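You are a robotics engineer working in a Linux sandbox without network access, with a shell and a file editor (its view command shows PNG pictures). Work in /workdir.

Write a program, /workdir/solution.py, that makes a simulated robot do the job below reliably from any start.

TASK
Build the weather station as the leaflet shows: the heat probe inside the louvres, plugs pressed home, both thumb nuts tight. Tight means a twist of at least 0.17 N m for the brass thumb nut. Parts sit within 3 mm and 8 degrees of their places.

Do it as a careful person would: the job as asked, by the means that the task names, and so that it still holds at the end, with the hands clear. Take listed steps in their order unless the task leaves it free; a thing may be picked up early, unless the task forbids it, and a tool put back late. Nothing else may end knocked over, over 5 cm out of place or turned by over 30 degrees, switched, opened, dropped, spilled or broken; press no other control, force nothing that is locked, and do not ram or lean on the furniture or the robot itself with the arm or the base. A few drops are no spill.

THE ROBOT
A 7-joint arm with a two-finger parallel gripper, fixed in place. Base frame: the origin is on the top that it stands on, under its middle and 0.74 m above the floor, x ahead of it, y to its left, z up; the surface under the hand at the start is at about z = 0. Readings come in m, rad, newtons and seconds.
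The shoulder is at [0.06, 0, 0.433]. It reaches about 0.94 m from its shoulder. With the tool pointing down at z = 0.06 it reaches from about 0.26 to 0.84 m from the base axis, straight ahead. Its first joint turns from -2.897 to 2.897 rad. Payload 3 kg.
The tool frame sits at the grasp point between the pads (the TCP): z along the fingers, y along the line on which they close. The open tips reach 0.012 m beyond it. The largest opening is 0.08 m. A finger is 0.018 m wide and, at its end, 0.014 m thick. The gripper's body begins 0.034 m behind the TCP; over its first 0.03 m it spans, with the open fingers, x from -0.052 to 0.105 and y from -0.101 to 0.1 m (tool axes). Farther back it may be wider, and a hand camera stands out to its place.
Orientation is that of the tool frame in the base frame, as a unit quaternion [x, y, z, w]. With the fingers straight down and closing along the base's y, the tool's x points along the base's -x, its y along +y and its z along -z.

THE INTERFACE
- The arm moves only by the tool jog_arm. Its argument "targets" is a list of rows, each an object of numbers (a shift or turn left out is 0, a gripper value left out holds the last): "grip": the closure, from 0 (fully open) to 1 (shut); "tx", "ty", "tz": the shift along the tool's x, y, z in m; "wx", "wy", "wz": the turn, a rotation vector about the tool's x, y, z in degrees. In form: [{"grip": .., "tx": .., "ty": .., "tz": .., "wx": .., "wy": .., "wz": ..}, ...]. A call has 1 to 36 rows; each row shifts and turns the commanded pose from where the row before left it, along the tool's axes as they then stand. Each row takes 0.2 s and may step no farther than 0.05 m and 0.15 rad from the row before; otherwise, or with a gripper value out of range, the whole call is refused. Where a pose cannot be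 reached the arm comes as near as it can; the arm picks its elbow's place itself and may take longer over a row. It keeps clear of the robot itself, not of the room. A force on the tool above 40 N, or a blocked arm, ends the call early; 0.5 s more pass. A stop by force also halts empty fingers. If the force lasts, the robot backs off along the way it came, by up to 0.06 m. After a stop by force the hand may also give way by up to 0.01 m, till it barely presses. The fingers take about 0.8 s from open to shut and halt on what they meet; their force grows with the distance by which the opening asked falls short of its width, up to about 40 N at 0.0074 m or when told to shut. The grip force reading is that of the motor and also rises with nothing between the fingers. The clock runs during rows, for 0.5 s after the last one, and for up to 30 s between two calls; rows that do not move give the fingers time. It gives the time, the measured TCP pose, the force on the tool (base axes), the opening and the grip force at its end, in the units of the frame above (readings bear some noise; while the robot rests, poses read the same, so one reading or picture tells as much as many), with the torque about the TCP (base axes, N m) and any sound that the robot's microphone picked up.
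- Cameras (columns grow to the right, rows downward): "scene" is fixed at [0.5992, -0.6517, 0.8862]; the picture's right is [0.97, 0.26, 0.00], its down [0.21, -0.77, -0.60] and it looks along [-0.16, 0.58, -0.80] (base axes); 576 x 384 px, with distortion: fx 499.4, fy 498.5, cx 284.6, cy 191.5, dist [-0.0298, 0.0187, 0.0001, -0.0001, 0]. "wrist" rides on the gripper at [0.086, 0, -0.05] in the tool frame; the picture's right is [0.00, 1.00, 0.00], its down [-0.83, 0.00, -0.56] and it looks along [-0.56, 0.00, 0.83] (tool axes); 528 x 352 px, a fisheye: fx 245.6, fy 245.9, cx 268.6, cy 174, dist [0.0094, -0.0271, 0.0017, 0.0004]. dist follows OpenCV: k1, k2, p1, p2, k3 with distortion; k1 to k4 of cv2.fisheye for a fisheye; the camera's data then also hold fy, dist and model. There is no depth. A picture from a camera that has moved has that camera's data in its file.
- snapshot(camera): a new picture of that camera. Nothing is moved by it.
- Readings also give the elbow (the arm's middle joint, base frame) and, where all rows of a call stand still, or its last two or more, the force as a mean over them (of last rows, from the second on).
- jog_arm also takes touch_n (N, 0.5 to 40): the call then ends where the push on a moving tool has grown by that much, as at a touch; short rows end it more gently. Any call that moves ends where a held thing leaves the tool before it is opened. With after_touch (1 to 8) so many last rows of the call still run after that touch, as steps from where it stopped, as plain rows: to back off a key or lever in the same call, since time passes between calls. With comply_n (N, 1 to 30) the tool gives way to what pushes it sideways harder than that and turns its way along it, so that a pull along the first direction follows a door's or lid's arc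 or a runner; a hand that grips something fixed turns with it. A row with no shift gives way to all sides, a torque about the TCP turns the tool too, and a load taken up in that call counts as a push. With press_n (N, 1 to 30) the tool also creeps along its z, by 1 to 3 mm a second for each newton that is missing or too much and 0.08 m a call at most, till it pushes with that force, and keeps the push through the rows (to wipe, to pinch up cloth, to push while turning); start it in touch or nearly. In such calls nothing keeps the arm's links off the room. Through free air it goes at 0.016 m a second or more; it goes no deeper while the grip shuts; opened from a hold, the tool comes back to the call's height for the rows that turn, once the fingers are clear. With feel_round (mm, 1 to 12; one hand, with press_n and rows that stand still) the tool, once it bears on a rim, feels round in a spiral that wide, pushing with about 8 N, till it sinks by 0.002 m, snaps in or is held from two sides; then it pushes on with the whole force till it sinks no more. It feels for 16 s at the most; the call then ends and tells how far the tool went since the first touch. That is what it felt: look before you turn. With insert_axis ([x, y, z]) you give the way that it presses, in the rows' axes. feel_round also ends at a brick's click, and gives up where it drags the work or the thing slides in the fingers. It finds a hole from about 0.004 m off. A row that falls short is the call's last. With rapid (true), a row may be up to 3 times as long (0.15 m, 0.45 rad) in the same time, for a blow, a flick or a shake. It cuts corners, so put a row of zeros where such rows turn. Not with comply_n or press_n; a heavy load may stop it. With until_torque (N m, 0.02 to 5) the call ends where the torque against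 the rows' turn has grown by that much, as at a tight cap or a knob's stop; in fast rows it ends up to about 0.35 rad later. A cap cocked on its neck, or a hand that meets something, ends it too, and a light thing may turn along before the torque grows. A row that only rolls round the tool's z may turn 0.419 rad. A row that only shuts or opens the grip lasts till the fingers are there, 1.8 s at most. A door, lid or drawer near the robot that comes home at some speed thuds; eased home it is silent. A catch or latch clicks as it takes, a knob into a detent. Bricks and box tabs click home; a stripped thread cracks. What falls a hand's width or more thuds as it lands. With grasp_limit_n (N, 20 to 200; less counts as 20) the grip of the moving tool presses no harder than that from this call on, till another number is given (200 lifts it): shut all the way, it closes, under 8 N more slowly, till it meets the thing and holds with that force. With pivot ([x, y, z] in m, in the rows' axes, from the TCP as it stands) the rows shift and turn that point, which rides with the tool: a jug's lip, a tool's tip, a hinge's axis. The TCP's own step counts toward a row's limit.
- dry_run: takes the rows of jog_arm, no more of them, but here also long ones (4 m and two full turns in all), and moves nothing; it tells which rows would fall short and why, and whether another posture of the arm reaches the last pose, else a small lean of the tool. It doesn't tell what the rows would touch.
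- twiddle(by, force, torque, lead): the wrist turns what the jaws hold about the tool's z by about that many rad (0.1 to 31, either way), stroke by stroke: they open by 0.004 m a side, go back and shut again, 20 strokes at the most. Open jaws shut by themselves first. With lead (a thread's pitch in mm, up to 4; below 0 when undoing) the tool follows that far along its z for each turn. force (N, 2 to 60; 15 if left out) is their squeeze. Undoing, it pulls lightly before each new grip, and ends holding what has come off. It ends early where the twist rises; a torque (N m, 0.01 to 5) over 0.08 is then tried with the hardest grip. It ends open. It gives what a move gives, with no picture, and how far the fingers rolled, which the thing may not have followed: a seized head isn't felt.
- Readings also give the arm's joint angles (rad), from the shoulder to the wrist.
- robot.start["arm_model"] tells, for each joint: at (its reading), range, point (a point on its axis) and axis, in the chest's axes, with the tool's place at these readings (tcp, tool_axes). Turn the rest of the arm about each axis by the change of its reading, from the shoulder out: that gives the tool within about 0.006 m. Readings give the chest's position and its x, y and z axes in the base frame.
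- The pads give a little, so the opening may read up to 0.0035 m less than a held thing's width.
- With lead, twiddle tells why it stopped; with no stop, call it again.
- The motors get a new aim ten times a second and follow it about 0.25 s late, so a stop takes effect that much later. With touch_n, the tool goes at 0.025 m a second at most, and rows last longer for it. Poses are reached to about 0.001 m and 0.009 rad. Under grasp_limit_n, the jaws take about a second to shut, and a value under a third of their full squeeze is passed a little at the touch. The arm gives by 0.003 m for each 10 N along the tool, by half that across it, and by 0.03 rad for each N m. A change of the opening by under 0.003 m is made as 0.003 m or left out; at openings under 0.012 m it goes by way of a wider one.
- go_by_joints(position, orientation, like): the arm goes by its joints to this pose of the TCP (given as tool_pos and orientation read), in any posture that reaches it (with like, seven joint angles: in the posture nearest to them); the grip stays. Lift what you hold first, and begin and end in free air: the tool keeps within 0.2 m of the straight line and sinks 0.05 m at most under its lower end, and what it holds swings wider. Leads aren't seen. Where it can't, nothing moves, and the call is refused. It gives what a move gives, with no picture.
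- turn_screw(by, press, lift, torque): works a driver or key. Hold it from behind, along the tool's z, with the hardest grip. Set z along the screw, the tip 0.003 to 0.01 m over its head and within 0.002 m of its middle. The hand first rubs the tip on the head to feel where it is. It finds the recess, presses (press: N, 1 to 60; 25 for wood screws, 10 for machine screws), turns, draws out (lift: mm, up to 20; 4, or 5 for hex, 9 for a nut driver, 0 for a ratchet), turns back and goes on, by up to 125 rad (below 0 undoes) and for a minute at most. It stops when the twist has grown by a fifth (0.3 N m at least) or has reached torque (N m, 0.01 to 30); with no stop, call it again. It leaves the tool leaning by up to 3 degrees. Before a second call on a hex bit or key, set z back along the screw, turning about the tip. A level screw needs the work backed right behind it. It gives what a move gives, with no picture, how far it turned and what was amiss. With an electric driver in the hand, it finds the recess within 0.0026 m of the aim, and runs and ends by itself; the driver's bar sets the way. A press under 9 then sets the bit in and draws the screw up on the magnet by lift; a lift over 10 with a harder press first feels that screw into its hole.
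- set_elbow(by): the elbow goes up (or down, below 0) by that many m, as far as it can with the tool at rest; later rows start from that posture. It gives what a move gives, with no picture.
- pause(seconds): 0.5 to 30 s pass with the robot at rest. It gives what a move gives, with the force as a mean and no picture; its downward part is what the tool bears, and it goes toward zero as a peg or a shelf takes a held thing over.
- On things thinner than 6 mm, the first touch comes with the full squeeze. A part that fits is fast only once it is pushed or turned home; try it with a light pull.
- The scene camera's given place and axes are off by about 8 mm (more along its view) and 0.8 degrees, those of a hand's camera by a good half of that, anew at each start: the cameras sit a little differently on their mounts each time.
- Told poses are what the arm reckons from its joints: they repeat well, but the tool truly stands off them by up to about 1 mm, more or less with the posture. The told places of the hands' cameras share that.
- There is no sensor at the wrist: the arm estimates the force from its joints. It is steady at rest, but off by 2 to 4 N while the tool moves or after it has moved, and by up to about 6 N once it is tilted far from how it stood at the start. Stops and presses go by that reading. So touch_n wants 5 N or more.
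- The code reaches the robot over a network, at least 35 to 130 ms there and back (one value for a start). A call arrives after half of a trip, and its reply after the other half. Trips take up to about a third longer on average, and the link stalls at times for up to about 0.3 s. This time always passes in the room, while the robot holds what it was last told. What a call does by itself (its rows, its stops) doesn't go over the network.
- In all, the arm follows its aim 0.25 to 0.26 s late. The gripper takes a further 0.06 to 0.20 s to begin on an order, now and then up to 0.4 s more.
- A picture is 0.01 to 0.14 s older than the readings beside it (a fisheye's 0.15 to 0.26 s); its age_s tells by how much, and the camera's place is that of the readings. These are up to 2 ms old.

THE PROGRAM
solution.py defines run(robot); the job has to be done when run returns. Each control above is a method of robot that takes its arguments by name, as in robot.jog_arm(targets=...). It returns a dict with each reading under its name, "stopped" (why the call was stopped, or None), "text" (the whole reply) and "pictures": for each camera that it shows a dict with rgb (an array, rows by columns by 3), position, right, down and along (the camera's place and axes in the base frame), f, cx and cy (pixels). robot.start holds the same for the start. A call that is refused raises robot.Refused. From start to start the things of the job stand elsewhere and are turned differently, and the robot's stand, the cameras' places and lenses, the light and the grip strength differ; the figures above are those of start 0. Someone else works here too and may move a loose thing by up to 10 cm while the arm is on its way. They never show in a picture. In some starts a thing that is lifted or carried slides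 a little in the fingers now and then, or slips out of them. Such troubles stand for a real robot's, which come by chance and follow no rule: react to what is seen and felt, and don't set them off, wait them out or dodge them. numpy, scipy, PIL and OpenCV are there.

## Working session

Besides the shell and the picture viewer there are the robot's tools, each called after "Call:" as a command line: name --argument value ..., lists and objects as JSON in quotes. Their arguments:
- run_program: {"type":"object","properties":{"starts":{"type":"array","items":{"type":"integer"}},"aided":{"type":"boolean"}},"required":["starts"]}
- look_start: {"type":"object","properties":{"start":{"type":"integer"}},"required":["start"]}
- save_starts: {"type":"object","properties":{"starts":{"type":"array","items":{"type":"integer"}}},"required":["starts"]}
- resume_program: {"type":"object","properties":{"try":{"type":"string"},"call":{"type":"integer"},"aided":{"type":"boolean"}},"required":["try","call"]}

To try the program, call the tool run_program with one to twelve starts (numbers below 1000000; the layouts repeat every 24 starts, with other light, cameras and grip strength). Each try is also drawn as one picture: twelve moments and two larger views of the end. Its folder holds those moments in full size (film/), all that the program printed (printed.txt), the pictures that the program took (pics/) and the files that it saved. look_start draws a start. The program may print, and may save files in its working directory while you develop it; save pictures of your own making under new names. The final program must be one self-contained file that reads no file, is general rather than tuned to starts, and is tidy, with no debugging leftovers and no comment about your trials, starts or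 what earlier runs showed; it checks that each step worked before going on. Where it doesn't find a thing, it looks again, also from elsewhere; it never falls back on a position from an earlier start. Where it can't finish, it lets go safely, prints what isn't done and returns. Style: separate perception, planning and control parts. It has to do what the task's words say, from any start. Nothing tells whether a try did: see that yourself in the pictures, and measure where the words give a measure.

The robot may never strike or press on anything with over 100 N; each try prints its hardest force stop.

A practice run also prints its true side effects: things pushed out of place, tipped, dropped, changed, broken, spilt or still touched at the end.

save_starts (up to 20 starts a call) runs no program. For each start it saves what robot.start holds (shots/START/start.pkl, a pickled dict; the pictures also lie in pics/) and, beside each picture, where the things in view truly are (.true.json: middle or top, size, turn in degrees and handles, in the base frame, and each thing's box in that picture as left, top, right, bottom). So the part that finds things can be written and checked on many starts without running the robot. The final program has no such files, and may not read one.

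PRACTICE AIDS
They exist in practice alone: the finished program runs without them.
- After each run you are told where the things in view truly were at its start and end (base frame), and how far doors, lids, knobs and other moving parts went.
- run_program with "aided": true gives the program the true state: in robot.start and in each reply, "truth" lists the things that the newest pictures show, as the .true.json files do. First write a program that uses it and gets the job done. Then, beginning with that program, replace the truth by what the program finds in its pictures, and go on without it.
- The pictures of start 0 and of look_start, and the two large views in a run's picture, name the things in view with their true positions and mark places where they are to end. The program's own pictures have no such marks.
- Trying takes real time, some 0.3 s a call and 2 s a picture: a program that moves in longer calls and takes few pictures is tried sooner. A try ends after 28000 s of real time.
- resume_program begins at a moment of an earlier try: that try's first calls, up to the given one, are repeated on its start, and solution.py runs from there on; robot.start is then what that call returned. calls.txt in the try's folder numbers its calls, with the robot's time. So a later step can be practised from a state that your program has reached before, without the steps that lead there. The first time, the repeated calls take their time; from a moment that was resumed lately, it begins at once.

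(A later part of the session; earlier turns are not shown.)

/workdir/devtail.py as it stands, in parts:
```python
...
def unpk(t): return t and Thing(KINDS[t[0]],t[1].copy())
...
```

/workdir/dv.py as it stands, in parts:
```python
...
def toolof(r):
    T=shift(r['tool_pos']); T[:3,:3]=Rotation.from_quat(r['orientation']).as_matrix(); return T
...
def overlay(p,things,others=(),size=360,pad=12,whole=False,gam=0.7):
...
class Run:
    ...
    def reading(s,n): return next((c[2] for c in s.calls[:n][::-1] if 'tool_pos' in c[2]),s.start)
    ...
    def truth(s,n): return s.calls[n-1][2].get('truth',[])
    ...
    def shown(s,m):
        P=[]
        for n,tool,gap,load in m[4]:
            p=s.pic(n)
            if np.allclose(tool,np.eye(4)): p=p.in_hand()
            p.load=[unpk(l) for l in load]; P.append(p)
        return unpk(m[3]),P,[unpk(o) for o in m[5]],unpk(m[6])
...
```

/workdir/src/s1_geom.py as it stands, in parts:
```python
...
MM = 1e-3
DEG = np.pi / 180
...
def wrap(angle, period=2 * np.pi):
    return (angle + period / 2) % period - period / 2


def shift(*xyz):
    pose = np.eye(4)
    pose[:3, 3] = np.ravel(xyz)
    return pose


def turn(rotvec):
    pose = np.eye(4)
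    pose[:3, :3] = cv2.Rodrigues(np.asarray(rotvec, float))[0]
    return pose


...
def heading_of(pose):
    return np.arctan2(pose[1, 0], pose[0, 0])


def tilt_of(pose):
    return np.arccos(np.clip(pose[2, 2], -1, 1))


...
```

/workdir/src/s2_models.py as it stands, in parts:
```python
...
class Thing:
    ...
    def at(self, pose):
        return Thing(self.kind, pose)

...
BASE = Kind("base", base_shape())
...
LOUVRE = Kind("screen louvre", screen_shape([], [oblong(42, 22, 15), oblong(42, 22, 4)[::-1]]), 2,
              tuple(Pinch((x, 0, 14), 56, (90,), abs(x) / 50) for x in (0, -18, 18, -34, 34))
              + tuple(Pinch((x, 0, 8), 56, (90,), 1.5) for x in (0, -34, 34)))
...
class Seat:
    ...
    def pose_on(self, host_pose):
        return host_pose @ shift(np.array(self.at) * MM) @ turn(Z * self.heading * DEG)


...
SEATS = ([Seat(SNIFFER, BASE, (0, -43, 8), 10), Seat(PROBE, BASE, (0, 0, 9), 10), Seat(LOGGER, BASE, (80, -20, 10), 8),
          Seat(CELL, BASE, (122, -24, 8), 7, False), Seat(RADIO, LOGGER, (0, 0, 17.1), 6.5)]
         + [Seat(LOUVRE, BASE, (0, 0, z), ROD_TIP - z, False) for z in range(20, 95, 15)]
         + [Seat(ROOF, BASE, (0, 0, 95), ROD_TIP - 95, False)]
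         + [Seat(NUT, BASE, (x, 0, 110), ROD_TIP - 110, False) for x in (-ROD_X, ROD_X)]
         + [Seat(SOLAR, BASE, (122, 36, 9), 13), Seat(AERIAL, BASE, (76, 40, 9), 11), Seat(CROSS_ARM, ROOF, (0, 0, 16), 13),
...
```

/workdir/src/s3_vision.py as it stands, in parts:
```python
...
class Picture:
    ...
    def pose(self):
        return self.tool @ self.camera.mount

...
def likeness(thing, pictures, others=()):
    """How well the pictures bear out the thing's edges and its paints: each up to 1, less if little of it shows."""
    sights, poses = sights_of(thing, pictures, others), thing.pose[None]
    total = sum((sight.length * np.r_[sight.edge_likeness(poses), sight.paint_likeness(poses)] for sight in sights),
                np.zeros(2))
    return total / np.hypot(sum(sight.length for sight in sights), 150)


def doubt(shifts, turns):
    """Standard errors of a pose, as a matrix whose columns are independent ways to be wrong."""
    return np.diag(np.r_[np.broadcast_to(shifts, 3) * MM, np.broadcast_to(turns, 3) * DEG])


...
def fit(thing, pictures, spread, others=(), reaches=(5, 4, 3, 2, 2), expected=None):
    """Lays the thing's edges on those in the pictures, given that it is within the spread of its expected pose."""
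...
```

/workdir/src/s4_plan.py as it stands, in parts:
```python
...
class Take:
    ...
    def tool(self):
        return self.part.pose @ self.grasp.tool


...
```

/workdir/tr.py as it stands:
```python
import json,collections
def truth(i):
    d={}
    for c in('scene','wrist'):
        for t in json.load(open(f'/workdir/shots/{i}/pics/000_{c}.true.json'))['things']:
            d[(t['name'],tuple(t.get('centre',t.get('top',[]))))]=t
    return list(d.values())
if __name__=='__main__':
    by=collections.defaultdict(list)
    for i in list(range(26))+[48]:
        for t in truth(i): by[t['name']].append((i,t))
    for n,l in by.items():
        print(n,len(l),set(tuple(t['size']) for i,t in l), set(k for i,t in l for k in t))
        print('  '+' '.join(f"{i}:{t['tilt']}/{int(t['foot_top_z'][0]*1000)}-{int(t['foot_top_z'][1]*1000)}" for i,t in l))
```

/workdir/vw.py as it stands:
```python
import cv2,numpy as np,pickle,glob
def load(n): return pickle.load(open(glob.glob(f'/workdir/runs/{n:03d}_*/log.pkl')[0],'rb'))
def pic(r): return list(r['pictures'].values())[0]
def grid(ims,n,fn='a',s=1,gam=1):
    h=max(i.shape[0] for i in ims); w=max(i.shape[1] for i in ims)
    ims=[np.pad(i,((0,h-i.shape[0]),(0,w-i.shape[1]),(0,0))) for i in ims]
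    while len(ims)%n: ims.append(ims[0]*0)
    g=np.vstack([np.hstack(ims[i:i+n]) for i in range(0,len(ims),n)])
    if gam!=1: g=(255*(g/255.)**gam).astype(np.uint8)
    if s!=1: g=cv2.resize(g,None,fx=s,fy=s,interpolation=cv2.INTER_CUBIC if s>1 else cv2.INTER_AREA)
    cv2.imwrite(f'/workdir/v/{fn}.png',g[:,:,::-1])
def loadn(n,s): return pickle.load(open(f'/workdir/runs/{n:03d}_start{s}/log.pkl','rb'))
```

```bash
cd /workdir && cat > t31.py <<'EOF'
from dv import *
import sys
for st in (3,5,22,4):
    R=Run(17,st); k=0
    for m in R.shows:
        if m[2]=='host' and m[3][0]=='radio module':
            n=m[4][-1][0]; T=R.truth(n)
            ra=[t for t in T if t['name']=='radio module']; lo=[t for t in T if t['name']=='logger board']
            if not ra or not lo: print(st,n,'no truth',len(ra),len(lo)); continue
            ra,lo=ra[0],lo[0]
            hm=[x for x in R.shows if x[2]=='held' and x[1]<=m[1]][-1]
            held=unpk(hm[3]); tool=toolof(R.reading(n)); P=held.at(tool@held.pose); host=unpk(m[6])
            e1=(P.centre-ra['centre'])/MM; e2=(host.centre-lo['centre'])/MM; F=turn(Z*lo['yaw']*DEG)[:3,:3]
            print(st,n,'err radio',e1.round(1),'logger',e2.round(1),'rel(logger fr)',(F.T@(e1-e2)).round(1),'yaw true rel %.1f'%wrap(ra['yaw']-lo['yaw'],360),'bel %.1f'%wrap((heading_of(P.pose)-heading_of(host.pose))/DEG,180),'tilt',ra['tilt'],'bel %.1f'%(tilt_of(P.pose)/DEG),'logger at',np.round(np.array(lo['centre'])*1000,1),lo['tilt'])
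            k+=1
            if k>7: break
print(ra,lo)
EOF
python t31.py
```

```text
3 513 err radio [ 1.6  0.4 -0.9] logger [ 0.6 -0.2 -0.2] rel(logger fr) [ 0.9  0.6 -0.7] yaw true rel -1.0 bel -0.4 tilt 2 bel 0.4 logger at [464. 265.  30.] 0
3 515 err radio [ 1.4 -0.7 -1.7] logger [ 0.6 -0.2 -0.2] rel(logger fr) [ 0.9 -0.5 -1.6] yaw true rel 0.0 bel -0.5 tilt 2 bel 1.1 logger at [464. 265.  30.] 0
3 533 err radio [ 1.2 -0.5 -1. ] logger [-0.1 -0.3  0.4] rel(logger fr) [ 1.3 -0.2 -1.4] yaw true rel 0.0 bel -0.3 tilt 1 bel 1.5 logger at [464. 265.  30.] 0
3 551 err radio [ 1.4 -0.7 -0.8] logger [ 0.2 -0.3  0.5] rel(logger fr) [ 1.1 -0.3 -1.3] yaw true rel 1.0 bel -0.1 tilt 3 bel 0.4 logger at [464. 265.  30.] 0
3 569 err radio [ 1.3 -0.4 -1.7] logger [ 0.  -0.4  0.4] rel(logger fr) [ 1.3  0.  -2.1] yaw true rel 1.0 bel -0.4 tilt 4 bel 2.7 logger at [464. 265.  30.] 0
3 590 err radio [ 1.   0.  -1.7] logger [ 0.2 -0.4  0.5] rel(logger fr) [ 0.8  0.5 -2.3] yaw true rel 2.0 bel -0.9 tilt 4 bel 4.8 logger at [464. 265.  30.] 0
3 592 err radio [ 1.1 -0.4 -1.3] logger [ 0.3 -0.5  0.1] rel(logger fr) [ 0.8  0.1 -1.4] yaw true rel 3.0 bel -0.0 tilt 2 bel 2.0 logger at [464. 265.  30.] 0
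3 611 err radio [ 1.1 -0.3 -1.1] logger [ 0.1 -0.4 -0.1] rel(logger fr) [ 1.1  0.1 -1. ] yaw true rel 3.0 bel -0.2 tilt 3 bel 3.0 logger at [464. 265.  30.] 0
5 219 err radio [ 1.9  0.1 -0.8] logger [ 0.2  0.2 -0.6] rel(logger fr) [ 1.8 -0.1 -0.2] yaw true rel -180.0 bel 0.2 tilt 3 bel 0.8 logger at [514. 265.  30.] 0
5 221 err radio [ 0.9 -0.2 -1.8] logger [ 0.1  0.3 -0.4] rel(logger fr) [ 0.7 -0.5 -1.4] yaw true rel -180.0 bel 0.1 tilt 3 bel 0.3 logger at [514. 265.  30.] 0
5 239 err radio [ 1.1  0.  -1.3] logger [-0.1  0.3  0.4] rel(logger fr) [ 1.1 -0.2 -1.7] yaw true rel 179.0 bel -0.0 tilt 1 bel 1.4 logger at [514. 265.  30.] 0
5 257 err radio [ 1.1  0.3 -1. ] logger [-0.3  0.2  0.3] rel(logger fr) [ 1.5  0.1 -1.2] yaw true rel 179.0 bel -0.0 tilt 1 bel 3.7 logger at [514. 265.  30.] 0
5 275 err radio [ 1.2 -0.3 -1.7] logger [-0.5  0.4  0.5] rel(logger fr) [ 1.6 -0.7 -2.2] yaw true rel 179.0 bel -0.7 tilt 4 bel 1.7 logger at [514. 265.  30.] 0
5 296 err radio [ 2.5  0.  -1.8] logger [ 0.5  0.2 -0.6] rel(logger fr) [ 2.  -0.2 -1.2] yaw true rel -180.0 bel 1.1 tilt 4 bel 4.7 logger at [514. 265.  30.] 0
5 298 err radio [ 1.8 -0.  -1.4] logger [ 0.6  0.4 -0.9] rel(logger fr) [ 1.2 -0.4 -0.5] yaw true rel 179.0 bel 0.7 tilt 2 bel 3.0 logger at [514. 265.  30.] 0
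5 316 err radio [ 2.3 -0.1 -1.3] logger [0.  0.3 0.2] rel(logger fr) [ 2.3 -0.3 -1.6] yaw true rel 178.0 bel 1.0 tilt 1 bel 1.0 logger at [514. 265.  30.] 0
22 330 err radio [-0.5 -0.4 -1.3] logger [ 1.2 -1.7  0.3] rel(logger fr) [-1.7  1.4 -1.6] yaw true rel -180.0 bel -0.5 tilt 4 bel 1.8 logger at [412. 265.  30.] 0
22 332 err radio [-0.7 -0.5 -0.8] logger [ 1.2 -1.8  0.2] rel(logger fr) [-1.8  1.2 -1. ] yaw true rel -179.0 bel -0.1 tilt 2 bel 1.1 logger at [412. 265.  30.] 0
22 350 err radio [-0.5 -1.  -0.9] logger [ 1.2 -1.8 -0.5] rel(logger fr) [-1.7  0.8 -0.4] yaw true rel -179.0 bel 0.4 tilt 2 bel 1.2 logger at [412. 265.  30.] 0
22 368 err radio [-1.2 -0.4 -0.9] logger [ 1.  -1.4 -0.2] rel(logger fr) [-2.2  1.  -0.7] yaw true rel -180.0 bel 0.5 tilt 1 bel 1.0 logger at [412. 265.  30.] 0
22 386 err radio [-0.8  0.1 -0.5] logger [ 1.1 -1.6 -0.2] rel(logger fr) [-1.9  1.7 -0.3] yaw true rel -180.0 bel 0.9 tilt 2 bel 0.1 logger at [412. 265.  30.] 0
22 414 err radio [0.  1.  0.6] logger [ 1.2 -1.8 -0.8] rel(logger fr) [-1.2  2.8  1.4] yaw true rel 179.0 bel 2.3 tilt 3 bel 3.4 logger at [412. 265.  30.] 0
22 416 err radio [0.3 0.6 1.1] logger [ 1.  -1.8 -1.1] rel(logger fr) [-0.8  2.5  2.1] yaw true rel 176.0 bel -0.0 tilt 5 bel 3.0 logger at [412. 265.  30.] 0
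22 434 err radio [0.9 0.7 0.8] logger [ 1.2 -1.8 -0.2] rel(logger fr) [-0.3  2.5  1. ] yaw true rel 176.0 bel 0.2 tilt 4 bel 1.0 logger at [412. 265.  30.] 0
4 239 err radio [ 1.9 -1.7 -3. ] logger [-0.6 -0.6 -1.1] rel(logger fr) [ 2.6  1.  -1.9] yaw true rel -179.0 bel 0.3 tilt 3 bel 1.3 logger at [ 479. -105.   30.] 0
4 241 err radio [ 0.9 -1.3 -4.6] logger [-0.6 -0.4 -0.8] rel(logger fr) [ 1.8  0.4 -3.8] yaw true rel -180.0 bel 0.6 tilt 2 bel 15.9 logger at [ 479. -105.   30.] 0
4 405 err radio [ 0.6 -1.2 -1.2] logger [-0.9 -0.2 -0.9] rel(logger fr) [ 1.8  0.3 -0.3] yaw true rel 179.0 bel -2.4 tilt 2 bel 2.9 logger at [ 479. -105.   30.] 0
4 407 err radio [ 0.4 -0.7 -1.6] logger [-1.  -0.2 -0.7] rel(logger fr) [ 1.4  0.6 -0.9] yaw true rel -179.0 bel -0.3 tilt 1 bel 0.9 logger at [ 479. -105.   30.] 0
4 425 err radio [-0.1 -1.  -1.5] logger [-1.3 -0.2 -0.1] rel(logger fr) [ 1.5  0.3 -1.4] yaw true rel -178.0 bel 1.0 tilt 2 bel 0.8 logger at [ 479. -105.   30.] 0
4 443 err radio [ 0.1 -1.7 -1.7] logger [-1.4 -0.9 -0.3] rel(logger fr) [ 1.7  0.5 -1.5] yaw true rel -179.0 bel -0.6 tilt 2 bel 2.6 logger at [ 479. -104.   30.] 0
4 461 err radio [ 0.2 -0.5 -1.3] logger [-0.8 -0.4 -0.5] rel(logger fr) [ 0.8  0.7 -0.9] yaw true rel -178.0 bel 0.5 tilt 1 bel 1.7 logger at [ 479. -105.   30.] 0
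4 488 err radio [ 1.2 -1.5 -1.8] logger [-1.3  0.  -0.2] rel(logger fr) [ 2.8  0.6 -1.6] yaw true rel -179.0 bel -0.4 tilt 1 bel 1.7 logger at [ 479. -105.   30.] 0
{'name': 'radio module', 'centre': [0.477, -0.103, 0.097], 'size': [0.018, 0.026, 0.016], 'yaw': 137.0, 'tilt': 1, 'foot_top_z': [0.089, 0.105]} {'name': 'logger board', 'centre': [0.479, -0.105, 0.03], 'size': [0.028, 0.052, 0.024], 'yaw': -44.0, 'tilt': 0, 'foot_top_z': [0.018, 0.042]}
```

```bash
cd /workdir && grep -n "^def \|^class " src/s3_vision.py && sed -n '/^def fit(/,/^def calibrate/p' src/s3_vision.py | head -150
```

```text
20:def tones_of(rgb):
26:def paint_match(tones, paint):
37:def blurred(image, sigma):
41:def sample(image, pixels, method=cv2.INTER_LINEAR):
50:def doubled(directions):
56:class Camera:
96:class Picture:
195:def balance_colours(picture):
208:def find_mat(pictures):
230:class Sight:
319:def sights_of(thing, pictures, others=()):
324:def likeness(thing, pictures, others=()):
332:def doubt(shifts, turns):
337:def climb(thing, pictures, spread, others=(), rounds=4, tries=200):
354:def fit(thing, pictures, spread, others=(), reaches=(5, 4, 3, 2, 2), expected=None):
367:def find_base(mat, pictures):
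376:def calibrate(camera, base, pictures):
410:def in_view(thing, picture):
415:class Ballot:
526:def heights_over_ground(points, overhang):
532:def height_over_ground(thing, mat):
536:def overlap(thing, others):
543:def nearest_pictures(thing, pictures, count=4):
548:def merit(thing, pictures, others):
556:def slack(thing, settled=False):
563:def sharpen(thing, pictures, others, settled=False):
569:def refine(thing, pictures, others):
581:def read_print(cell, pictures):
597:def measure_held(held, pictures, gap):
612:def measure_nut(seated, pictures, others):
621:def follow_station(station, pictures, others, roam):
634:def find(kind, ballot, others, groups=("upright", "stable", "leaning")):
def fit(thing, pictures, spread, others=(), reaches=(5, 4, 3, 2, 2), expected=None):
    """Lays the thing's edges on those in the pictures, given that it is within the spread of its expected pose."""
    expected, centre = thing.pose if expected is None else expected, thing.shape.centre
    stiffness = np.linalg.inv(spread @ spread.T)
    for reach in reaches:
        matrix, pull = stiffness.copy(), -stiffness @ step_between(expected, thing.pose, centre)
        for sight in sights_of(thing, pictures, others):
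            more_matrix, more_pull = sight.equations(reach)
            matrix, pull = matrix + more_matrix, pull + more_pull
        thing = thing.at(nudged(thing.pose, np.linalg.solve(matrix, pull), centre))
    return thing


def find_base(mat, pictures):
    """The base, or None.  The mat's ends are often unclear, so it is looked for all along the mat."""
    bases = [climb(Thing(BASE, mat.pose @ shift(X * along) @ BASE_ON_MAT), pictures, doubt((16, 14, 3), (0.01, 0.01, 2)),
                   rounds=3, tries=1500) for along in np.arange(-0.16, 0.17, 0.04)]
    base = max(bases, key=lambda base: likeness(base, pictures)[0])
    base = fit(climb(base, pictures, doubt(3, 0.6)), pictures, doubt(6, 1))
    return base if likeness(base, pictures)[0] > 0.35 else None


def calibrate(camera, base, pictures):
```

```bash
cd /workdir && sed -n '230,352p;543,660p' src/s3_vision.py
```

```text
class Sight:
    """The edges and the skin of a thing that one picture should show, with other things in the way."""

    def __init__(self, thing, picture, others=()):
        self.thing, self.picture = thing, picture
        others = list(others) + picture.load
        eye, centre = picture.pose[:3, 3], thing.centre
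        self.eye = apply(inverse(thing.pose), eye)
        offsets = np.reshape([other.centre - eye for other in others], (-1, 3))
        aside = norm(np.cross(offsets, unit(centre - eye)))
        self.others = [other for other, gap in zip(others, aside) if gap < other.shape.radius + thing.shape.radius]

    def unhidden(self, columns):
        room = apply(self.thing.pose, columns[0])
        shown = np.flatnonzero(sample(self.picture.usable, self.picture.pixels(room)) > 0.9)
        for other in self.others:
            back = inverse(other.pose)
            shown = shown[~other.shape.hides(apply(back, self.picture.pose[:3, 3]), apply(back, room[shown]))]
        return [column[shown] for column in columns]

    @cached_property
    def marks(self):
        return self.unhidden(self.thing.shape.marks_seen(self.eye))

    @cached_property
    def patches(self):
        return self.unhidden(self.thing.shape.patches_seen(self.eye, 150))

    def pixels(self, poses, points):
        seen = np.float32(inverse(self.picture.pose) @ poses)
        return self.picture.camera.pixels(np.float32(points) @ seen[:, :3, :3].transpose(0, 2, 1) + seen[:, None, :3, 3])

    @cached_property
    def length(self):
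        """The length of the edges in view, in pixels."""
        points, spans, _ = self.marks
        poses = self.thing.pose[None]
        return float(norm(self.pixels(poses, points + spans) - self.pixels(poses, points)).sum())

    def edge_likeness(self, poses, soft=False):
        points, spans, outward = (column[::len(column) // 200 + 1] for column in self.marks)
        pixels = self.pixels(poses, points)
        stretches = self.pixels(poses, points + spans) - pixels
        found = sample(self.picture.soft_edge_map if soft else self.picture.edge_map, pixels)
        lengths = norm(stretches) * np.maximum(norm(outward), 0.4)
        return np.einsum("nmi,nmi,nm->n", found, doubled(stretches), lengths) / (lengths.sum(1) + 1)

    def paint_likeness(self, poses):
        points, paints, weights = self.patches
        pixels = self.pixels(poses, points)
        return sum((sample(self.picture.paint_map(paint), pixels[:, paints == paint]) @ weights[paints == paint]
                    for paint in np.unique(paints)), np.zeros(len(poses))) / (weights.sum() + 0.5)

    def edge_misses(self, reach):
        """For each mark: how far off the nearest edge is (px), a weight, and how the mark moves across itself.

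        It moves with the six ways to nudge the pose, with a swelling outline and with bright areas that spread.
        """
        picture, pose = self.picture, self.thing.pose
        points, spans, outward = self.marks
        pixels, ahead, *probes = picture.pixels(apply(pose, [points, points + spans] + [
            points + 1e-5 * axis for axis in (X, Y, Z)]))
        along = unit(ahead - pixels)
        across = along[:, ::-1] * [-1, 1]
        offsets = np.arange(-reach - 1, reach + 1.1, 0.5)
        line = pixels[:, None] + offsets[:, None] * across[:, None]
        profile = sum(sample(picture.sharp, line + side * along[:, None], cv2.INTER_CUBIC) for side in (-1.2, 0, 1.2))
        changes = (profile[:, 2:] - profile[:, :-2]) / 3
        steps = norm(changes)
        before, step, after = steps[:, :-2], steps[:, 1:-1], steps[:, 2:]
        appeal = ((step >= before) & (step > after) & (step > 1.5 + picture.grain)) * step / (step + 10)
        appeal = appeal * np.exp(-0.5 * (offsets[2:-2] / (0.6 * reach)) ** 2)
        best = np.arange(len(points)), appeal.argmax(1)
        before, step, after = before[best], step[best], after[best]
        misses = offsets[2:-2][best[1]] + np.clip(0.25 * (after - before) / (2 * step - before - after + 1e-6), -1, 1)
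        weights = (appeal[best] > 0) * step ** 2 / (step ** 2 + 64) * np.minimum(norm(ahead - pixels) / 3, 1)
        slopes = np.stack([np.sum((probe - pixels) * across, 1) / 1e-5 for probe in probes], 1)
        return misses, weights, np.c_[slopes, np.cross(points - self.thing.shape.centre, slopes),
                                      np.sign(np.sum(slopes * outward, 1)), np.sign(changes[:, 1:-1][best].sum(1))]

    def equations(self, reach):
        """The normal equations for the nudge that lays the marks on the picture's edges."""
        misses, weights, slopes = self.edge_misses(reach)
        weighted = slopes * (4 * weights / (1 + (misses / (0.25 * reach)) ** 2))[:, None]
        system = weighted.T @ np.c_[slopes, misses]
        system -= system[:, 6:8] @ np.linalg.solve(system[6:, 6:8] + np.eye(2) / EDGE_BIAS ** 2, system[6:])
        return system[:6, :6], system[:6, 8]


def sights_of(thing, pictures, others=()):
    sights = [Sight(thing, picture, others) for picture in pictures]
    return [sight for sight in sights if sight.length > 15]


def likeness(thing, pictures, others=()):
    """How well the pictures bear out the thing's edges and its paints: each up to 1, less if little of it shows."""
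    sights, poses = sights_of(thing, pictures, others), thing.pose[None]
    total = sum((sight.length * np.r_[sight.edge_likeness(poses), sight.paint_likeness(poses)] for sight in sights),
                np.zeros(2))
    return total / np.hypot(sum(sight.length for sight in sights), 150)


def doubt(shifts, turns):
    """Standard errors of a pose, as a matrix whose columns are independent ways to be wrong."""
    return np.diag(np.r_[np.broadcast_to(shifts, 3) * MM, np.broadcast_to(turns, 3) * DEG])


def climb(thing, pictures, spread, others=(), rounds=4, tries=200):
    """Shakes a rough pose within the spread and keeps what looks most like the pictures."""
    chance, centre = np.random.default_rng(0), thing.shape.centre
    for number in range(rounds):
        steps = chance.normal(size=(tries, spread.shape[1])) @ spread.T * 0.65 ** number
        steps[0] = 0
        poses = np.tile(np.eye(4), (tries, 1, 1))
        poses[:, :3, :3] = Rotation.from_rotvec(steps[:, 3:]).as_matrix()
        poses[:, :3, 3] = centre + steps[:, :3] - poses[:, :3, :3] @ centre
        poses = thing.pose @ poses
        scores = np.zeros(tries)
        for sight in sights_of(thing, pictures, others):
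            scores += sight.length * (sight.edge_likeness(poses, soft=True) + 0.3 * sight.paint_likeness(poses))
        thing = thing.at(poses[scores.argmax()])
    return thing

def nearest_pictures(thing, pictures, count=4):
    showing = [picture for picture in pictures if in_view(thing, picture) > 0.6]
    return sorted(showing, key=lambda picture: norm(picture.pose[:3, 3] - thing.centre))[:count]


def merit(thing, pictures, others):
    """How believable a find is: it has to show, look right, and not sink into the ground or into other things."""
    edges, paints = likeness(thing, pictures, others)
    edges = min(edges, likeness(thing, pictures)[0] + 0.06)
    sunk = max(-height_over_ground(thing, pictures[0].mat) / MM - 3, 0)
    return edges * (1 + 0.5 * paints) + 0.1 * paints - 2 * max(overlap(thing, others) - 0.2, 0) - 0.05 * sunk


def slack(thing, settled=False):
    """How far off a guess tends to be.  If the thing has settled on level ground, its tilt is known."""
    swing = min(5 * MM / thing.shape.radius / DEG, 12)
    spread = doubt((2, 2, 1), (0.2, 0.2, swing)) if settled else doubt(2, swing)
    return np.kron(np.eye(2), thing.pose[:3, :3].T) @ spread


def sharpen(thing, pictures, others, settled=False):
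    """The pose that a rough guess comes to when it is fitted to the pictures."""
    spread = slack(thing, settled)
    return fit(climb(thing, pictures, spread, others), pictures, 2 * spread, others, (4, 3, 2, 2), thing.pose)


def refine(thing, pictures, others):
    """The merit and the exact pose of a loose part that is roughly known; standing in a holder or lying flat is likeliest."""
    for holder in HOLDERS_FOR.get(thing.kind, ()):
        if thing.off(pictures[0].mat.pose @ holder) < 5 * MM:
            finds = [(0, fit(thing, pictures, doubt((1.5, 1.5, 0.4), (0.3, 0.3, 1)), others))]
            break
    else:
        finds = [(0, sharpen(thing.at_rest(), pictures, others, settled=True))]
    finds.append((0.07, sharpen(thing, pictures, others)))
    return max(((merit(seen, pictures, others) - oddness, seen) for oddness, seen in finds), key=lambda entry: entry[0])


def read_print(cell, pictures):
    """The cell pack turned so that its print lies where the pictures show it; its box looks the same four ways round."""
    strokes = np.vstack([np.linspace(a, b, 4) for stroke in CELL_PRINT for a, b in zip(stroke, stroke[1:])])
    ink, blank = np.c_[strokes, np.full(len(strokes), 22)] * MM, oblong(17, 36, 22, radius=2) * MM

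    def contrast(pose):
        facing = [picture for picture in pictures if unit(picture.pose[:3, 3] - cell.centre) @ pose[:3, 2] > 0.35]
        return np.mean([sample(picture.tones, picture.pixels(apply(pose, ink)))[:, 0].mean()
                        - np.median(sample(picture.tones, picture.pixels(apply(pose, blank)))[:, 0])
                        for picture in facing] or [0.15])

    poses = [nudged(cell.pose, np.r_[0 * X, np.pi * axis], cell.shape.centre) for axis in (0 * X, X, Y, Z)]
    log("print", np.array([contrast(pose) for pose in poses]))  #DEV
    return cell.at(max(poses, key=contrast))


def measure_held(held, pictures, gap):
    """How well the held part shows and where it is in the tool's frame, even if it has slid between the pads."""
    pictures, fingers = [picture.in_hand() for picture in pictures], [Thing(fingers_at(round(gap / MM + 1)), np.eye(4))]
    to_part = np.kron(np.eye(2), held.pose[:3, :3].T)
    firm = fit(held, pictures, to_part @ doubt((0.5, 1, 0.3), (1, 1.5, 1.5)), fingers, (6, 4, 3, 2, 2))
    finds = [(likeness(firm, pictures[-1:], fingers)[0], firm)]
    for scale in (0.4, 1):
        slid = climb(held, pictures[-1:], scale * to_part @ doubt((6, 0.7, 7), (1.5, 16, 1.5)), fingers, rounds=6, tries=600)
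        slid = fit(slid, pictures[-1:], to_part @ doubt((2, 1, 2), (1, 4, 1.5)), fingers, (3, 2, 2))
        finds.append((likeness(slid, pictures[-1:], fingers)[0] - 0.08, slid))
    score, seen = max(finds, key=lambda entry: entry[0])
    log("held", np.array([find[0] for find in finds]), mmdeg(held, seen, np.eye(4))); show("held", seen, pictures[-1:], fingers[:0])  #DEV
    return score, held.at(seen.twin_near(held.pose))


def measure_nut(seated, pictures, others):
    """How far up its rod a nut stands that belongs in this pose, or None if it does not show on the rod."""
    nuts = [fit(seated.at(shift(Z * height * MM) @ seated.pose), pictures, doubt((0.6, 0.6, 2), 0.5), others, (5, 3, 2))
            for height in (0, 3, 6, 9)]
    score, nut = max(((likeness(nut, pictures, others)[0], nut) for nut in nuts), key=lambda entry: entry[0])
    log("nut", score, mmdeg(seated, nut)[:3], vs_truth(nut)); show("nut", nut, pictures, others)  #DEV
    return nut.pose[2, 3] - seated.pose[2, 3] if score > 0.3 else None


def follow_station(station, pictures, others, roam):
    """The station where the pictures show it, or None.  It stands level, and may have slid by about so many mm."""
    level = shift(*station.pose[:2, 3], (pictures[0].mat.pose @ BASE_ON_MAT)[2, 3]) @ turn(Z * heading_of(station.pose))
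    guesses = [station.at(level)]
    if roam:
        spread = doubt((roam, roam, 0.3), (0.01, 0.01, min(roam, 12)))
        guesses.append(climb(guesses[0], pictures, spread, others, rounds=8, tries=150 * roam))
    finds = [fit(guess, pictures, doubt((3, 3, 0.8), (0.12, 0.12, 1.5)), others, (7, 5, 4, 3, 2, 2)) for guess in guesses]
    score, seen = max(((likeness(seen, pictures, others)[0], seen) for seen in finds), key=lambda entry: entry[0])
    log("base", *[roam] * (roam > 0), score, mmdeg(station, seen))  #DEV
    return seen if score > 0.33 else None


def find(kind, ballot, others, groups=("upright", "stable", "leaning")):
    """The best match in the ballot for a part of this kind, and its merit; plainer ways to lie are preferred."""
    rough, finds, mat = [], [(0, None)], ballot.pictures[0].mat
    for holder in HOLDERS_FOR.get(kind, ()):
        guess = Thing(kind, mat.pose @ holder)
        pictures = nearest_pictures(guess, ballot.pictures)
        if pictures:
            thing = fit(guess, pictures, doubt((1, 1, 0.3), (0.1, 0.1, 1)), others, (3, 2, 2))
            if merit(thing, pictures, others) > SURE:
                return merit(thing, pictures, others), thing
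    for group in groups:
        settled = group in ("upright", "stable")
        for guess in ballot.guesses(kind, group, 6):
            height = height_over_ground(guess, mat)
            guess.pose[2, 3] -= height * (height < 6 * MM)
            pictures = nearest_pictures(guess, ballot.pictures)
            if pictures and overlap(guess, others) < 0.4:
                guess = climb(guess, pictures, slack(guess, settled), others, rounds=2, tries=100)
                rough.append((merit(guess, pictures, others) + 0.1 * (not settled), guess, pictures, settled))
    for _, thing, pictures, settled in sorted(rough, key=lambda entry: -entry[0])[:4]:
        for level in (True, False)[not settled:]:
            thing = sharpen(thing, pictures, others, level)
            oddness = 0.07 * (not level) + 0.03 * (tilt_of(thing.pose) > 45 * DEG)
            finds.append((merit(thing, pictures, others) - oddness, thing))
    score, thing = max(finds, key=lambda entry: entry[0])
    if thing and kind is CELL:
        thing = read_print(thing, nearest_pictures(thing, ballot.pictures))
```

```bash
cd /workdir && for s in 2 4 7; do awk '/===== 4 /,/===== 5 /' runs/015_start$s/log.txt | cut -d' ' -f3- | cut -c1-110 | tr '\n' ';' | cut -c1-1500; echo; echo; done; cat devexp.py; cat build.py; ls runs | tr '\n' ' '
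```

```text
===== 4 radio module real 818 cpu 95;plan 12 cost 1.66 w 18 open 30 head -0 pitch 10 at [0. 0. 20.];AB 0.98 [-1.5 -1.4 2.1 1.2 0.2 -1.3] T d=[-1.4 -2.2 0.5] yaw -0.5 tilt 0.7/0 foot 6.6/6;C 0.93 [0.1 -0.1 -0.5 -0.1 -2.3 -0.2] T d=[-1.3 -2.2 -0.] yaw -0.7 tilt 2.2/0 foot 6.1/6;shut 17.00 [1.74 -1.26 0.3];lifted 17.00 [0.76 -0.46 -1.42] None;held 0.00 [-0. 0. 0. 0. 0. 0.];base 0.47 [2. 2.3 -0.8 0.1 -0.1 -0.3];host 0.63 [0.2 0.4 0.8 -0.9 -0.5 -0.];held 0.00 [-0. -0. -0. 0. 0. 0.];base 0.51 [0.1 0.2 0.7 -0. -0.1 0.2];host 0.60 [0.1 0. 0.2 -0.7 -1.6 -0.1];held 0.00 [-0. 0. -0. 0. 0. 0.]; hover [-0.6 -0.5 10.3] F [0.6 -0.9 -1.9] ; creep [-0.5 0.5 7.9] F [0.6 -1.2 -0.1] ['stopped in row 2: the force on the tool changed by as much as was as; creep [-0.1 0.2 6.2] F [0.2 -0.3 1.] ['stopped in row 3: the force on the tool changed by as much as was aske; creep [-0.1 0.1 5.8] F [0.4 -0.2 0.7] ['stopped in row 3: the force on the tool changed by as much as was ask; step [-0.1 0.1 5.7] F [-0.1 -0.5 2.] ; step [-0.1 0.2 5.6] F [-1.1 -1.1 4.6] ; step [-0. 0.2 5.6] F [-2.1 -1.8 7.4] ; step [0.2 -0. 4.3] F [-3.3 -2.6 9.1] ; step [0.2 -0. 4.2] F [-3.7 -2.6 9.6] ; step [0.2 -0. 3.8] F [-4.9 -3.5 12.2] ; step [0.3 0.1 3.4] F [-5.6 -3.9 14.1] ; step [0.3 0.1 2.7] F [-4.6 -4. 15.5] ; ~ ['heard: snap']; step [0.9 0.1 -0.1] F [-0.9 -4. 12.3] ['heard: snap']; ease [0.9 0.2 -0.1] F [1.2 -2.2 6.9] ;released [];base 0.52 [-0. -0.1 0.4 -0. 0. -0.];after [0.64 -0.1] [0.4 -0.3 1. 0.9 3.5 0.2] T d=[0.1 -0.1 -


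===== 4 radio module real 480 cpu 95;plan 8 cost 1.98 w 18 open 30 head -0 pitch 20 at [0. 0. 20.];AB 0.72 [-1.2 -0.6 0.7 -1.2 -3.7 0.8] T d=[-0.2 0.8 -0.5] yaw -0.2 tilt 34.3/38 foot 5.7/1;C 0.69 [-0.1 0.1 -0.2 -0.3 0.6 0.2] T d=[-0. 0.9 -0.6] yaw -0.0 tilt 34.9/38 foot 5.6/1;shut 24.70 [-0.57 1.8 0.93];lifted 24.70 [-0.48 1.08 -0.93] None;SETBACK the grip missed;END real 498 cpu 96;


===== 4 radio module real 569 cpu 99;plan 6 cost 1.72 w 18 open 30 head -0 pitch 10 at [0. 0. 20.];AB 0.96 [-0.8 -1. -1.5 0.6 -1.6 0.3] T d=[-1.7 -0.4 0.1] yaw -0.2 tilt 2.0/0 foot 6.2/6;C 0.94 [0.1 -0.2 0.4 -0.6 -0.2 -0.2] T d=[-1.7 -0.6 0.4] yaw -0.4 tilt 2.0/0 foot 6.6/6;shut 17.10 [-1.01 0.4 0.61];lifted 17.10 [-0.11 0.42 -0.96] None;held 0.59 [1.1 -0.2 0.7 0.2 0.8 0.6];base 0.53 [-0.4 0.4 0.3 0.1 0.1 -0.1];host 0.68 [0.1 0. 0.3 0.2 -0.3 0.2];held 0.66 [-0.1 0.1 0.2 0.2 1.2 0.2];base 0.51 [0. 0. 0.4 0.1 -0. -0.];host 0.61 [-0. 0.2 0.5 0.4 -0.6 0.2];held 0.61 [-0.1 0. 0.4 -0.1 1.6 -0.]; hover [-0.4 0.5 9.5] F [1.5 -0.5 -0.1] ['stops so far: 1, the hardest at 40 N']; creep [-1. 0.1 3.] F [-1. 1.8 -1.1] ['stops so far: 1, the hardest at 40 N', 'stopped in row 4: the force on ; creep [-1. 0.2 2.9] F [-7.2 0.1 9.7] ['stops so far: 1, the hardest at 40 N', 'stopped in row 3: the force on; step [-1. 0.2 2.9] F [-0.9 0.7 3.7] ['stops so far: 1, the hardest at 40 N']; step [-1. 0.2 2.9] F [-1.7 0.2 6.5] ['stops so far: 1, the hardest at 40 N']; step [-1. 0.2 2.8] F [-2.6 -0.2 9.2] ['stops so far: 1, the hardest at 40 N']; step [-0.7 0.6 2.5] F [-3.8 -0.7 12.7] ['stops so far: 1, the hardest at 40 N']; step [-0.6 0.7 2.] F [-4.1 -1.4 14.8] ['stops so far: 1, the hardest at 40 N']; step [-0.7 0.7 1.7] F [-5. -2. 16.2] ['stops so far: 1, the hardest at 40 N']; ~ ['heard: snap']; step [-0.3 0.7 -1.3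] F [-1.8 -0.1 12.1] ['heard: snap', 'stops so far: 1, the hardest at 40 N']; ease [-0.



def provoke(job,seat):
    """dev: drops the part in mid air, once per seat"""
    k=SEATS.index(seat); arm=job.arm
    if k in OPT.get('drops',()) and k not in OPT.setdefault('dropped',[]):
        OPT['dropped'].append(k); rng=np.random.default_rng(int(abs(arm.tool[0,3])*1e4)); p=arm.tool[:3,3]; q=job.bench.base.centre
        for _ in range(9):
            t=placed(arm.tool,np.r_[(p+(q-p)*rng.uniform(0,.8))[:2],rng.uniform(.1,.2)])
            if job.scout.go(t): break
        log('PROVOKED at',arm.tool[:3,3]); arm.set_gap(arm.gap+.01); arm.set_gap(0)
"""build.py [final] [key=value ...] ; state=RUN:START:SEAT embeds a checkpoint"""
import sys,glob,pickle,base64,re,os
src=''.join(open(f).read() for f in sorted(glob.glob('/workdir/src/s[0-9]*.py')))
if 'final' in sys.argv:
    src=src.replace("        if not restore(self):  #DEV\n    ","")
    src=''.join(l for l in src.splitlines(True) if '#DEV' not in l)
else:
    opt={}
    for a in sys.argv[1:]:
        k,v=a.split('=')
        if k=='state':
            r,s,n=map(int,v.split(':')); R=pickle.load(open(glob.glob(f'/workdir/runs/{r:03d}_start{s}')[0]+'/rec.pkl','rb'))
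            m=[m for m in R['marks'] if m[0]=='state' and m[1]<=n][-1]; print('resume at call',m[1])
            opt[k]=base64.b64encode(pickle.dumps(m[2])).decode()
        else: opt[k]=eval(v)
    src+=open('/workdir/devtail.py').read()+open('/workdir/devexp.py').read()+f'\nOPT={opt!r}\n'
compile(src,'solution.py','exec'); open('/workdir/solution.py','w').write(src); print(len(src.splitlines()),'lines')
003_start25 004_start22 005_start22 006_start31 008_start42 009_start42 010_start0 010_start1 010_start2 010_start3 011_start0 011_start1 011_start2 011_start3 012_start0 012_start1 012_start2 012_start4 012_start5 012_start7 013_start10 013_start17 013_start19 013_start21 013_start22 013_start23 013_start3 013_start6 013_start9 014_start1 014_start2 014_start4 014_start7 015_start1 015_start2 015_start4 015_start7 016_start2 017_start0 017_start17 017_start19 017_start22 017_start23 017_start3 017_start4 017_start5 
```

```bash
cd /workdir && cat > t32.py <<'EOF'
from dv import *
ims=[]
for st,n in ((3,515),(5,221),(22,332)):
    R=Run(17,st)
    m=[x for x in R.shows if x[2]=='held' and x[1]==n][0]
    t,P,o,a=R.shown(m); ims.append(overlay(P[0],[t],size=420,pad=14))
for st,n in ((3,515),(5,221),(22,332)):
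    R=Run(17,st)
    m=[x for x in R.shows if x[2]=='host' and x[1]==n][0]
    t,P,o,a=R.shown(m); ims.append(overlay(P[-1],[a],size=420,pad=4))
grid(ims,3)
EOF
python t32.py
```

```text
(no output)
```

View /workdir/v/a.png

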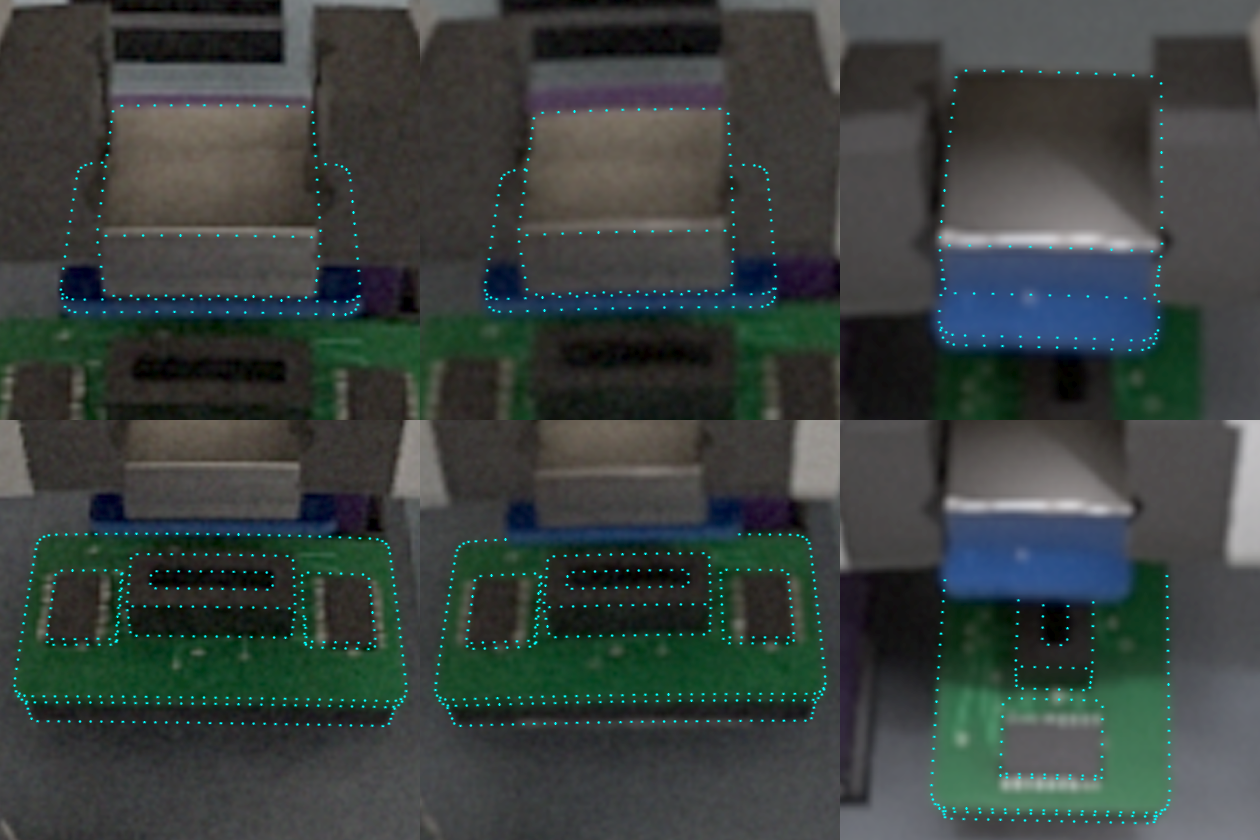

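```bash
cd /workdir && cat > t32.py <<'EOF'
from dv import *
ims=[]
R=Run(17,4)
M=[x for x in R.shows if x[2]=='after' and x[3][0]=='screen louvre']
t,P,o,a=R.shown(M[1])
base=[x for x in o if x.kind is BASE][0]
nom=Thing(LOUVRE,SEATS[5].pose_on(base.pose))
for p in P: ims.append(overlay(p,[nom],o,size=420,pad=14))
for p in P: ims.append(overlay(p,[t],o,size=420,pad=14))
grid(ims,3)
for k,m in enumerate(M[:10]):
    t,P,o,a=R.shown(m); base=[x for x in o if x.kind is BASE][0]
    sc=[]
    for j in range(6):
        oth=o+[Thing(LOUVRE,SEATS[5+i].pose_on(base.pose)) for i in range(j)]
        f=fit(Thing(LOUVRE,base.pose@shift(0,0,(20+15*j)*MM)),P,doubt(0.5,0.4),oth,(3,2))
        sc.append(likeness(f,P,oth)[0])
    print(k//2,len(P),np.round(sc,2))
EOF
python t32.py; grep -n "cell pack" -A22 runs/017_start3/log.txt | sed -n '1,12p' | cut -c1-150; awk '/===== 3 /,/===== 4 /' runs/017_start22/log.txt | grep "take\|held\|set down\|poke"| cut -c1-150
```

```text
0 1 [ 0.67  0.05  0.15 -0.05 -0.01  0.13]
0 3 [0.62 0.21 0.13 0.06 0.02 0.08]
1 1 [0.18 0.69 0.07 0.07 0.09 0.03]
1 3 [0.23 0.63 0.14 0.11 0.08 0.03]
2 1 [0.36 0.1  0.71 0.09 0.02 0.13]
2 3 [0.28 0.27 0.64 0.13 0.13 0.06]
3 1 [0.15 0.33 0.12 0.7  0.19 0.23]
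3 3 [0.16 0.25 0.28 0.64 0.19 0.14]
4 1 [0.02 0.08 0.15 0.02 0.76 0.29]
4 3 [0.13 0.09 0.17 0.21 0.7  0.19]
130:344 726s ===== 3 cell pack real 1304 cpu 232
131-344 726s plan 14
132-348 735s take cost 3.08 w 44 open 56 lean 20 pitch 20 at [0. 0. 20.]
133-348 735s seen 0.88 0.53 [0.7 0.1 0.5 -0.4 0.5 -0.] T d=[0.5 0.4 0.4] yaw -0.3 tilt 1/0
134-348 735s print [0.63 0.15 0.15 0.49]
135-351 740s seen 0.93 0.60 [-0. 0.1 -0.4 0.1 -0.2 0.3] T d=[0.5 0.3 -0.] yaw -0.1 tilt 0/0
136-351 740s print [0.72 0.15 0.15 0.5]
137-353 744s shut 43.30
138-355 746s held [0.65 0.56 0.55] [-0.4 0.1 0.4 -0.1 2.9 0.1]
139-357 753s set down 7.22 0.31 10.00
140-365 768s print [0.45 0.15 0.15 0.55]
141:365 768s search cell pack [0.58 0.02 0.] 0.26 1.14 [0.58 0.02 0.01] T d=[0.8 0.7 -1.2] yaw -0.3 tilt 1/0
164 321s take cost 3.26 w 44 open 56 lean 26 pitch 20 at [0. 0. 20.]
171 332s held [0.65 0.61 0.61] [0.1 0.1 0.3 0.5 1.8 -0.5]
176 343s held [0.16 0.55 0.54] [-2.2 0. 3.4 0.3 3.3 -0.1]
178 355s set down 4.72 1.69 10.00
192 383s SETBACK it could not be put in as it was held
196 391s take cost 2.70 w 44 open 56 lean 19 pitch 20 at [0. 0. 20.]
204 402s held [0.63 0.57 0.56] [-0.6 -0. 0.2 0.3 1.9 0.9]
208 412s held [0.66 0.56 0.56] [-0.6 0.1 0.4 -0.3 1. -0.6]
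210 424s set down 7.12 1.64 10.00
224 452s SETBACK it could not be put in as it was held
234 474s take cost 3.35 w 44 open 56 lean 9 pitch 10 at [-7. 0. 20.]
243 486s held [0.67 0.53 0.54] [-0.7 -0.1 0.1 0.2 0. 0.6]
247 496s held [0.62 0.51 0.5] [-0.4 0.1 0.2 -0. 1.1 -0.]
249 507s set down 0.87 1.57 10.00
263 535s SETBACK it could not be put in as it was held
267 545s take cost 3.47 w 44 open 56 lean -19 pitch -20 at [0. 0. 20.]
276 558s held [0.73 0.69 0.69] [-0.6 0.1 0.2 -0.7 -1. -0.3]
280 567s held [0.59 0.57 0.58] [-0.4 -0.2 0.5 0.6 -0.1 0.5]
282 570s held [0.55 0.46 0.47] [-0.5 0.1 0. -0.1 -1.3 -0.4]
287 578s poke [1.32 -0.2 0.45] ray [0.83 0.05 -0.55]
```

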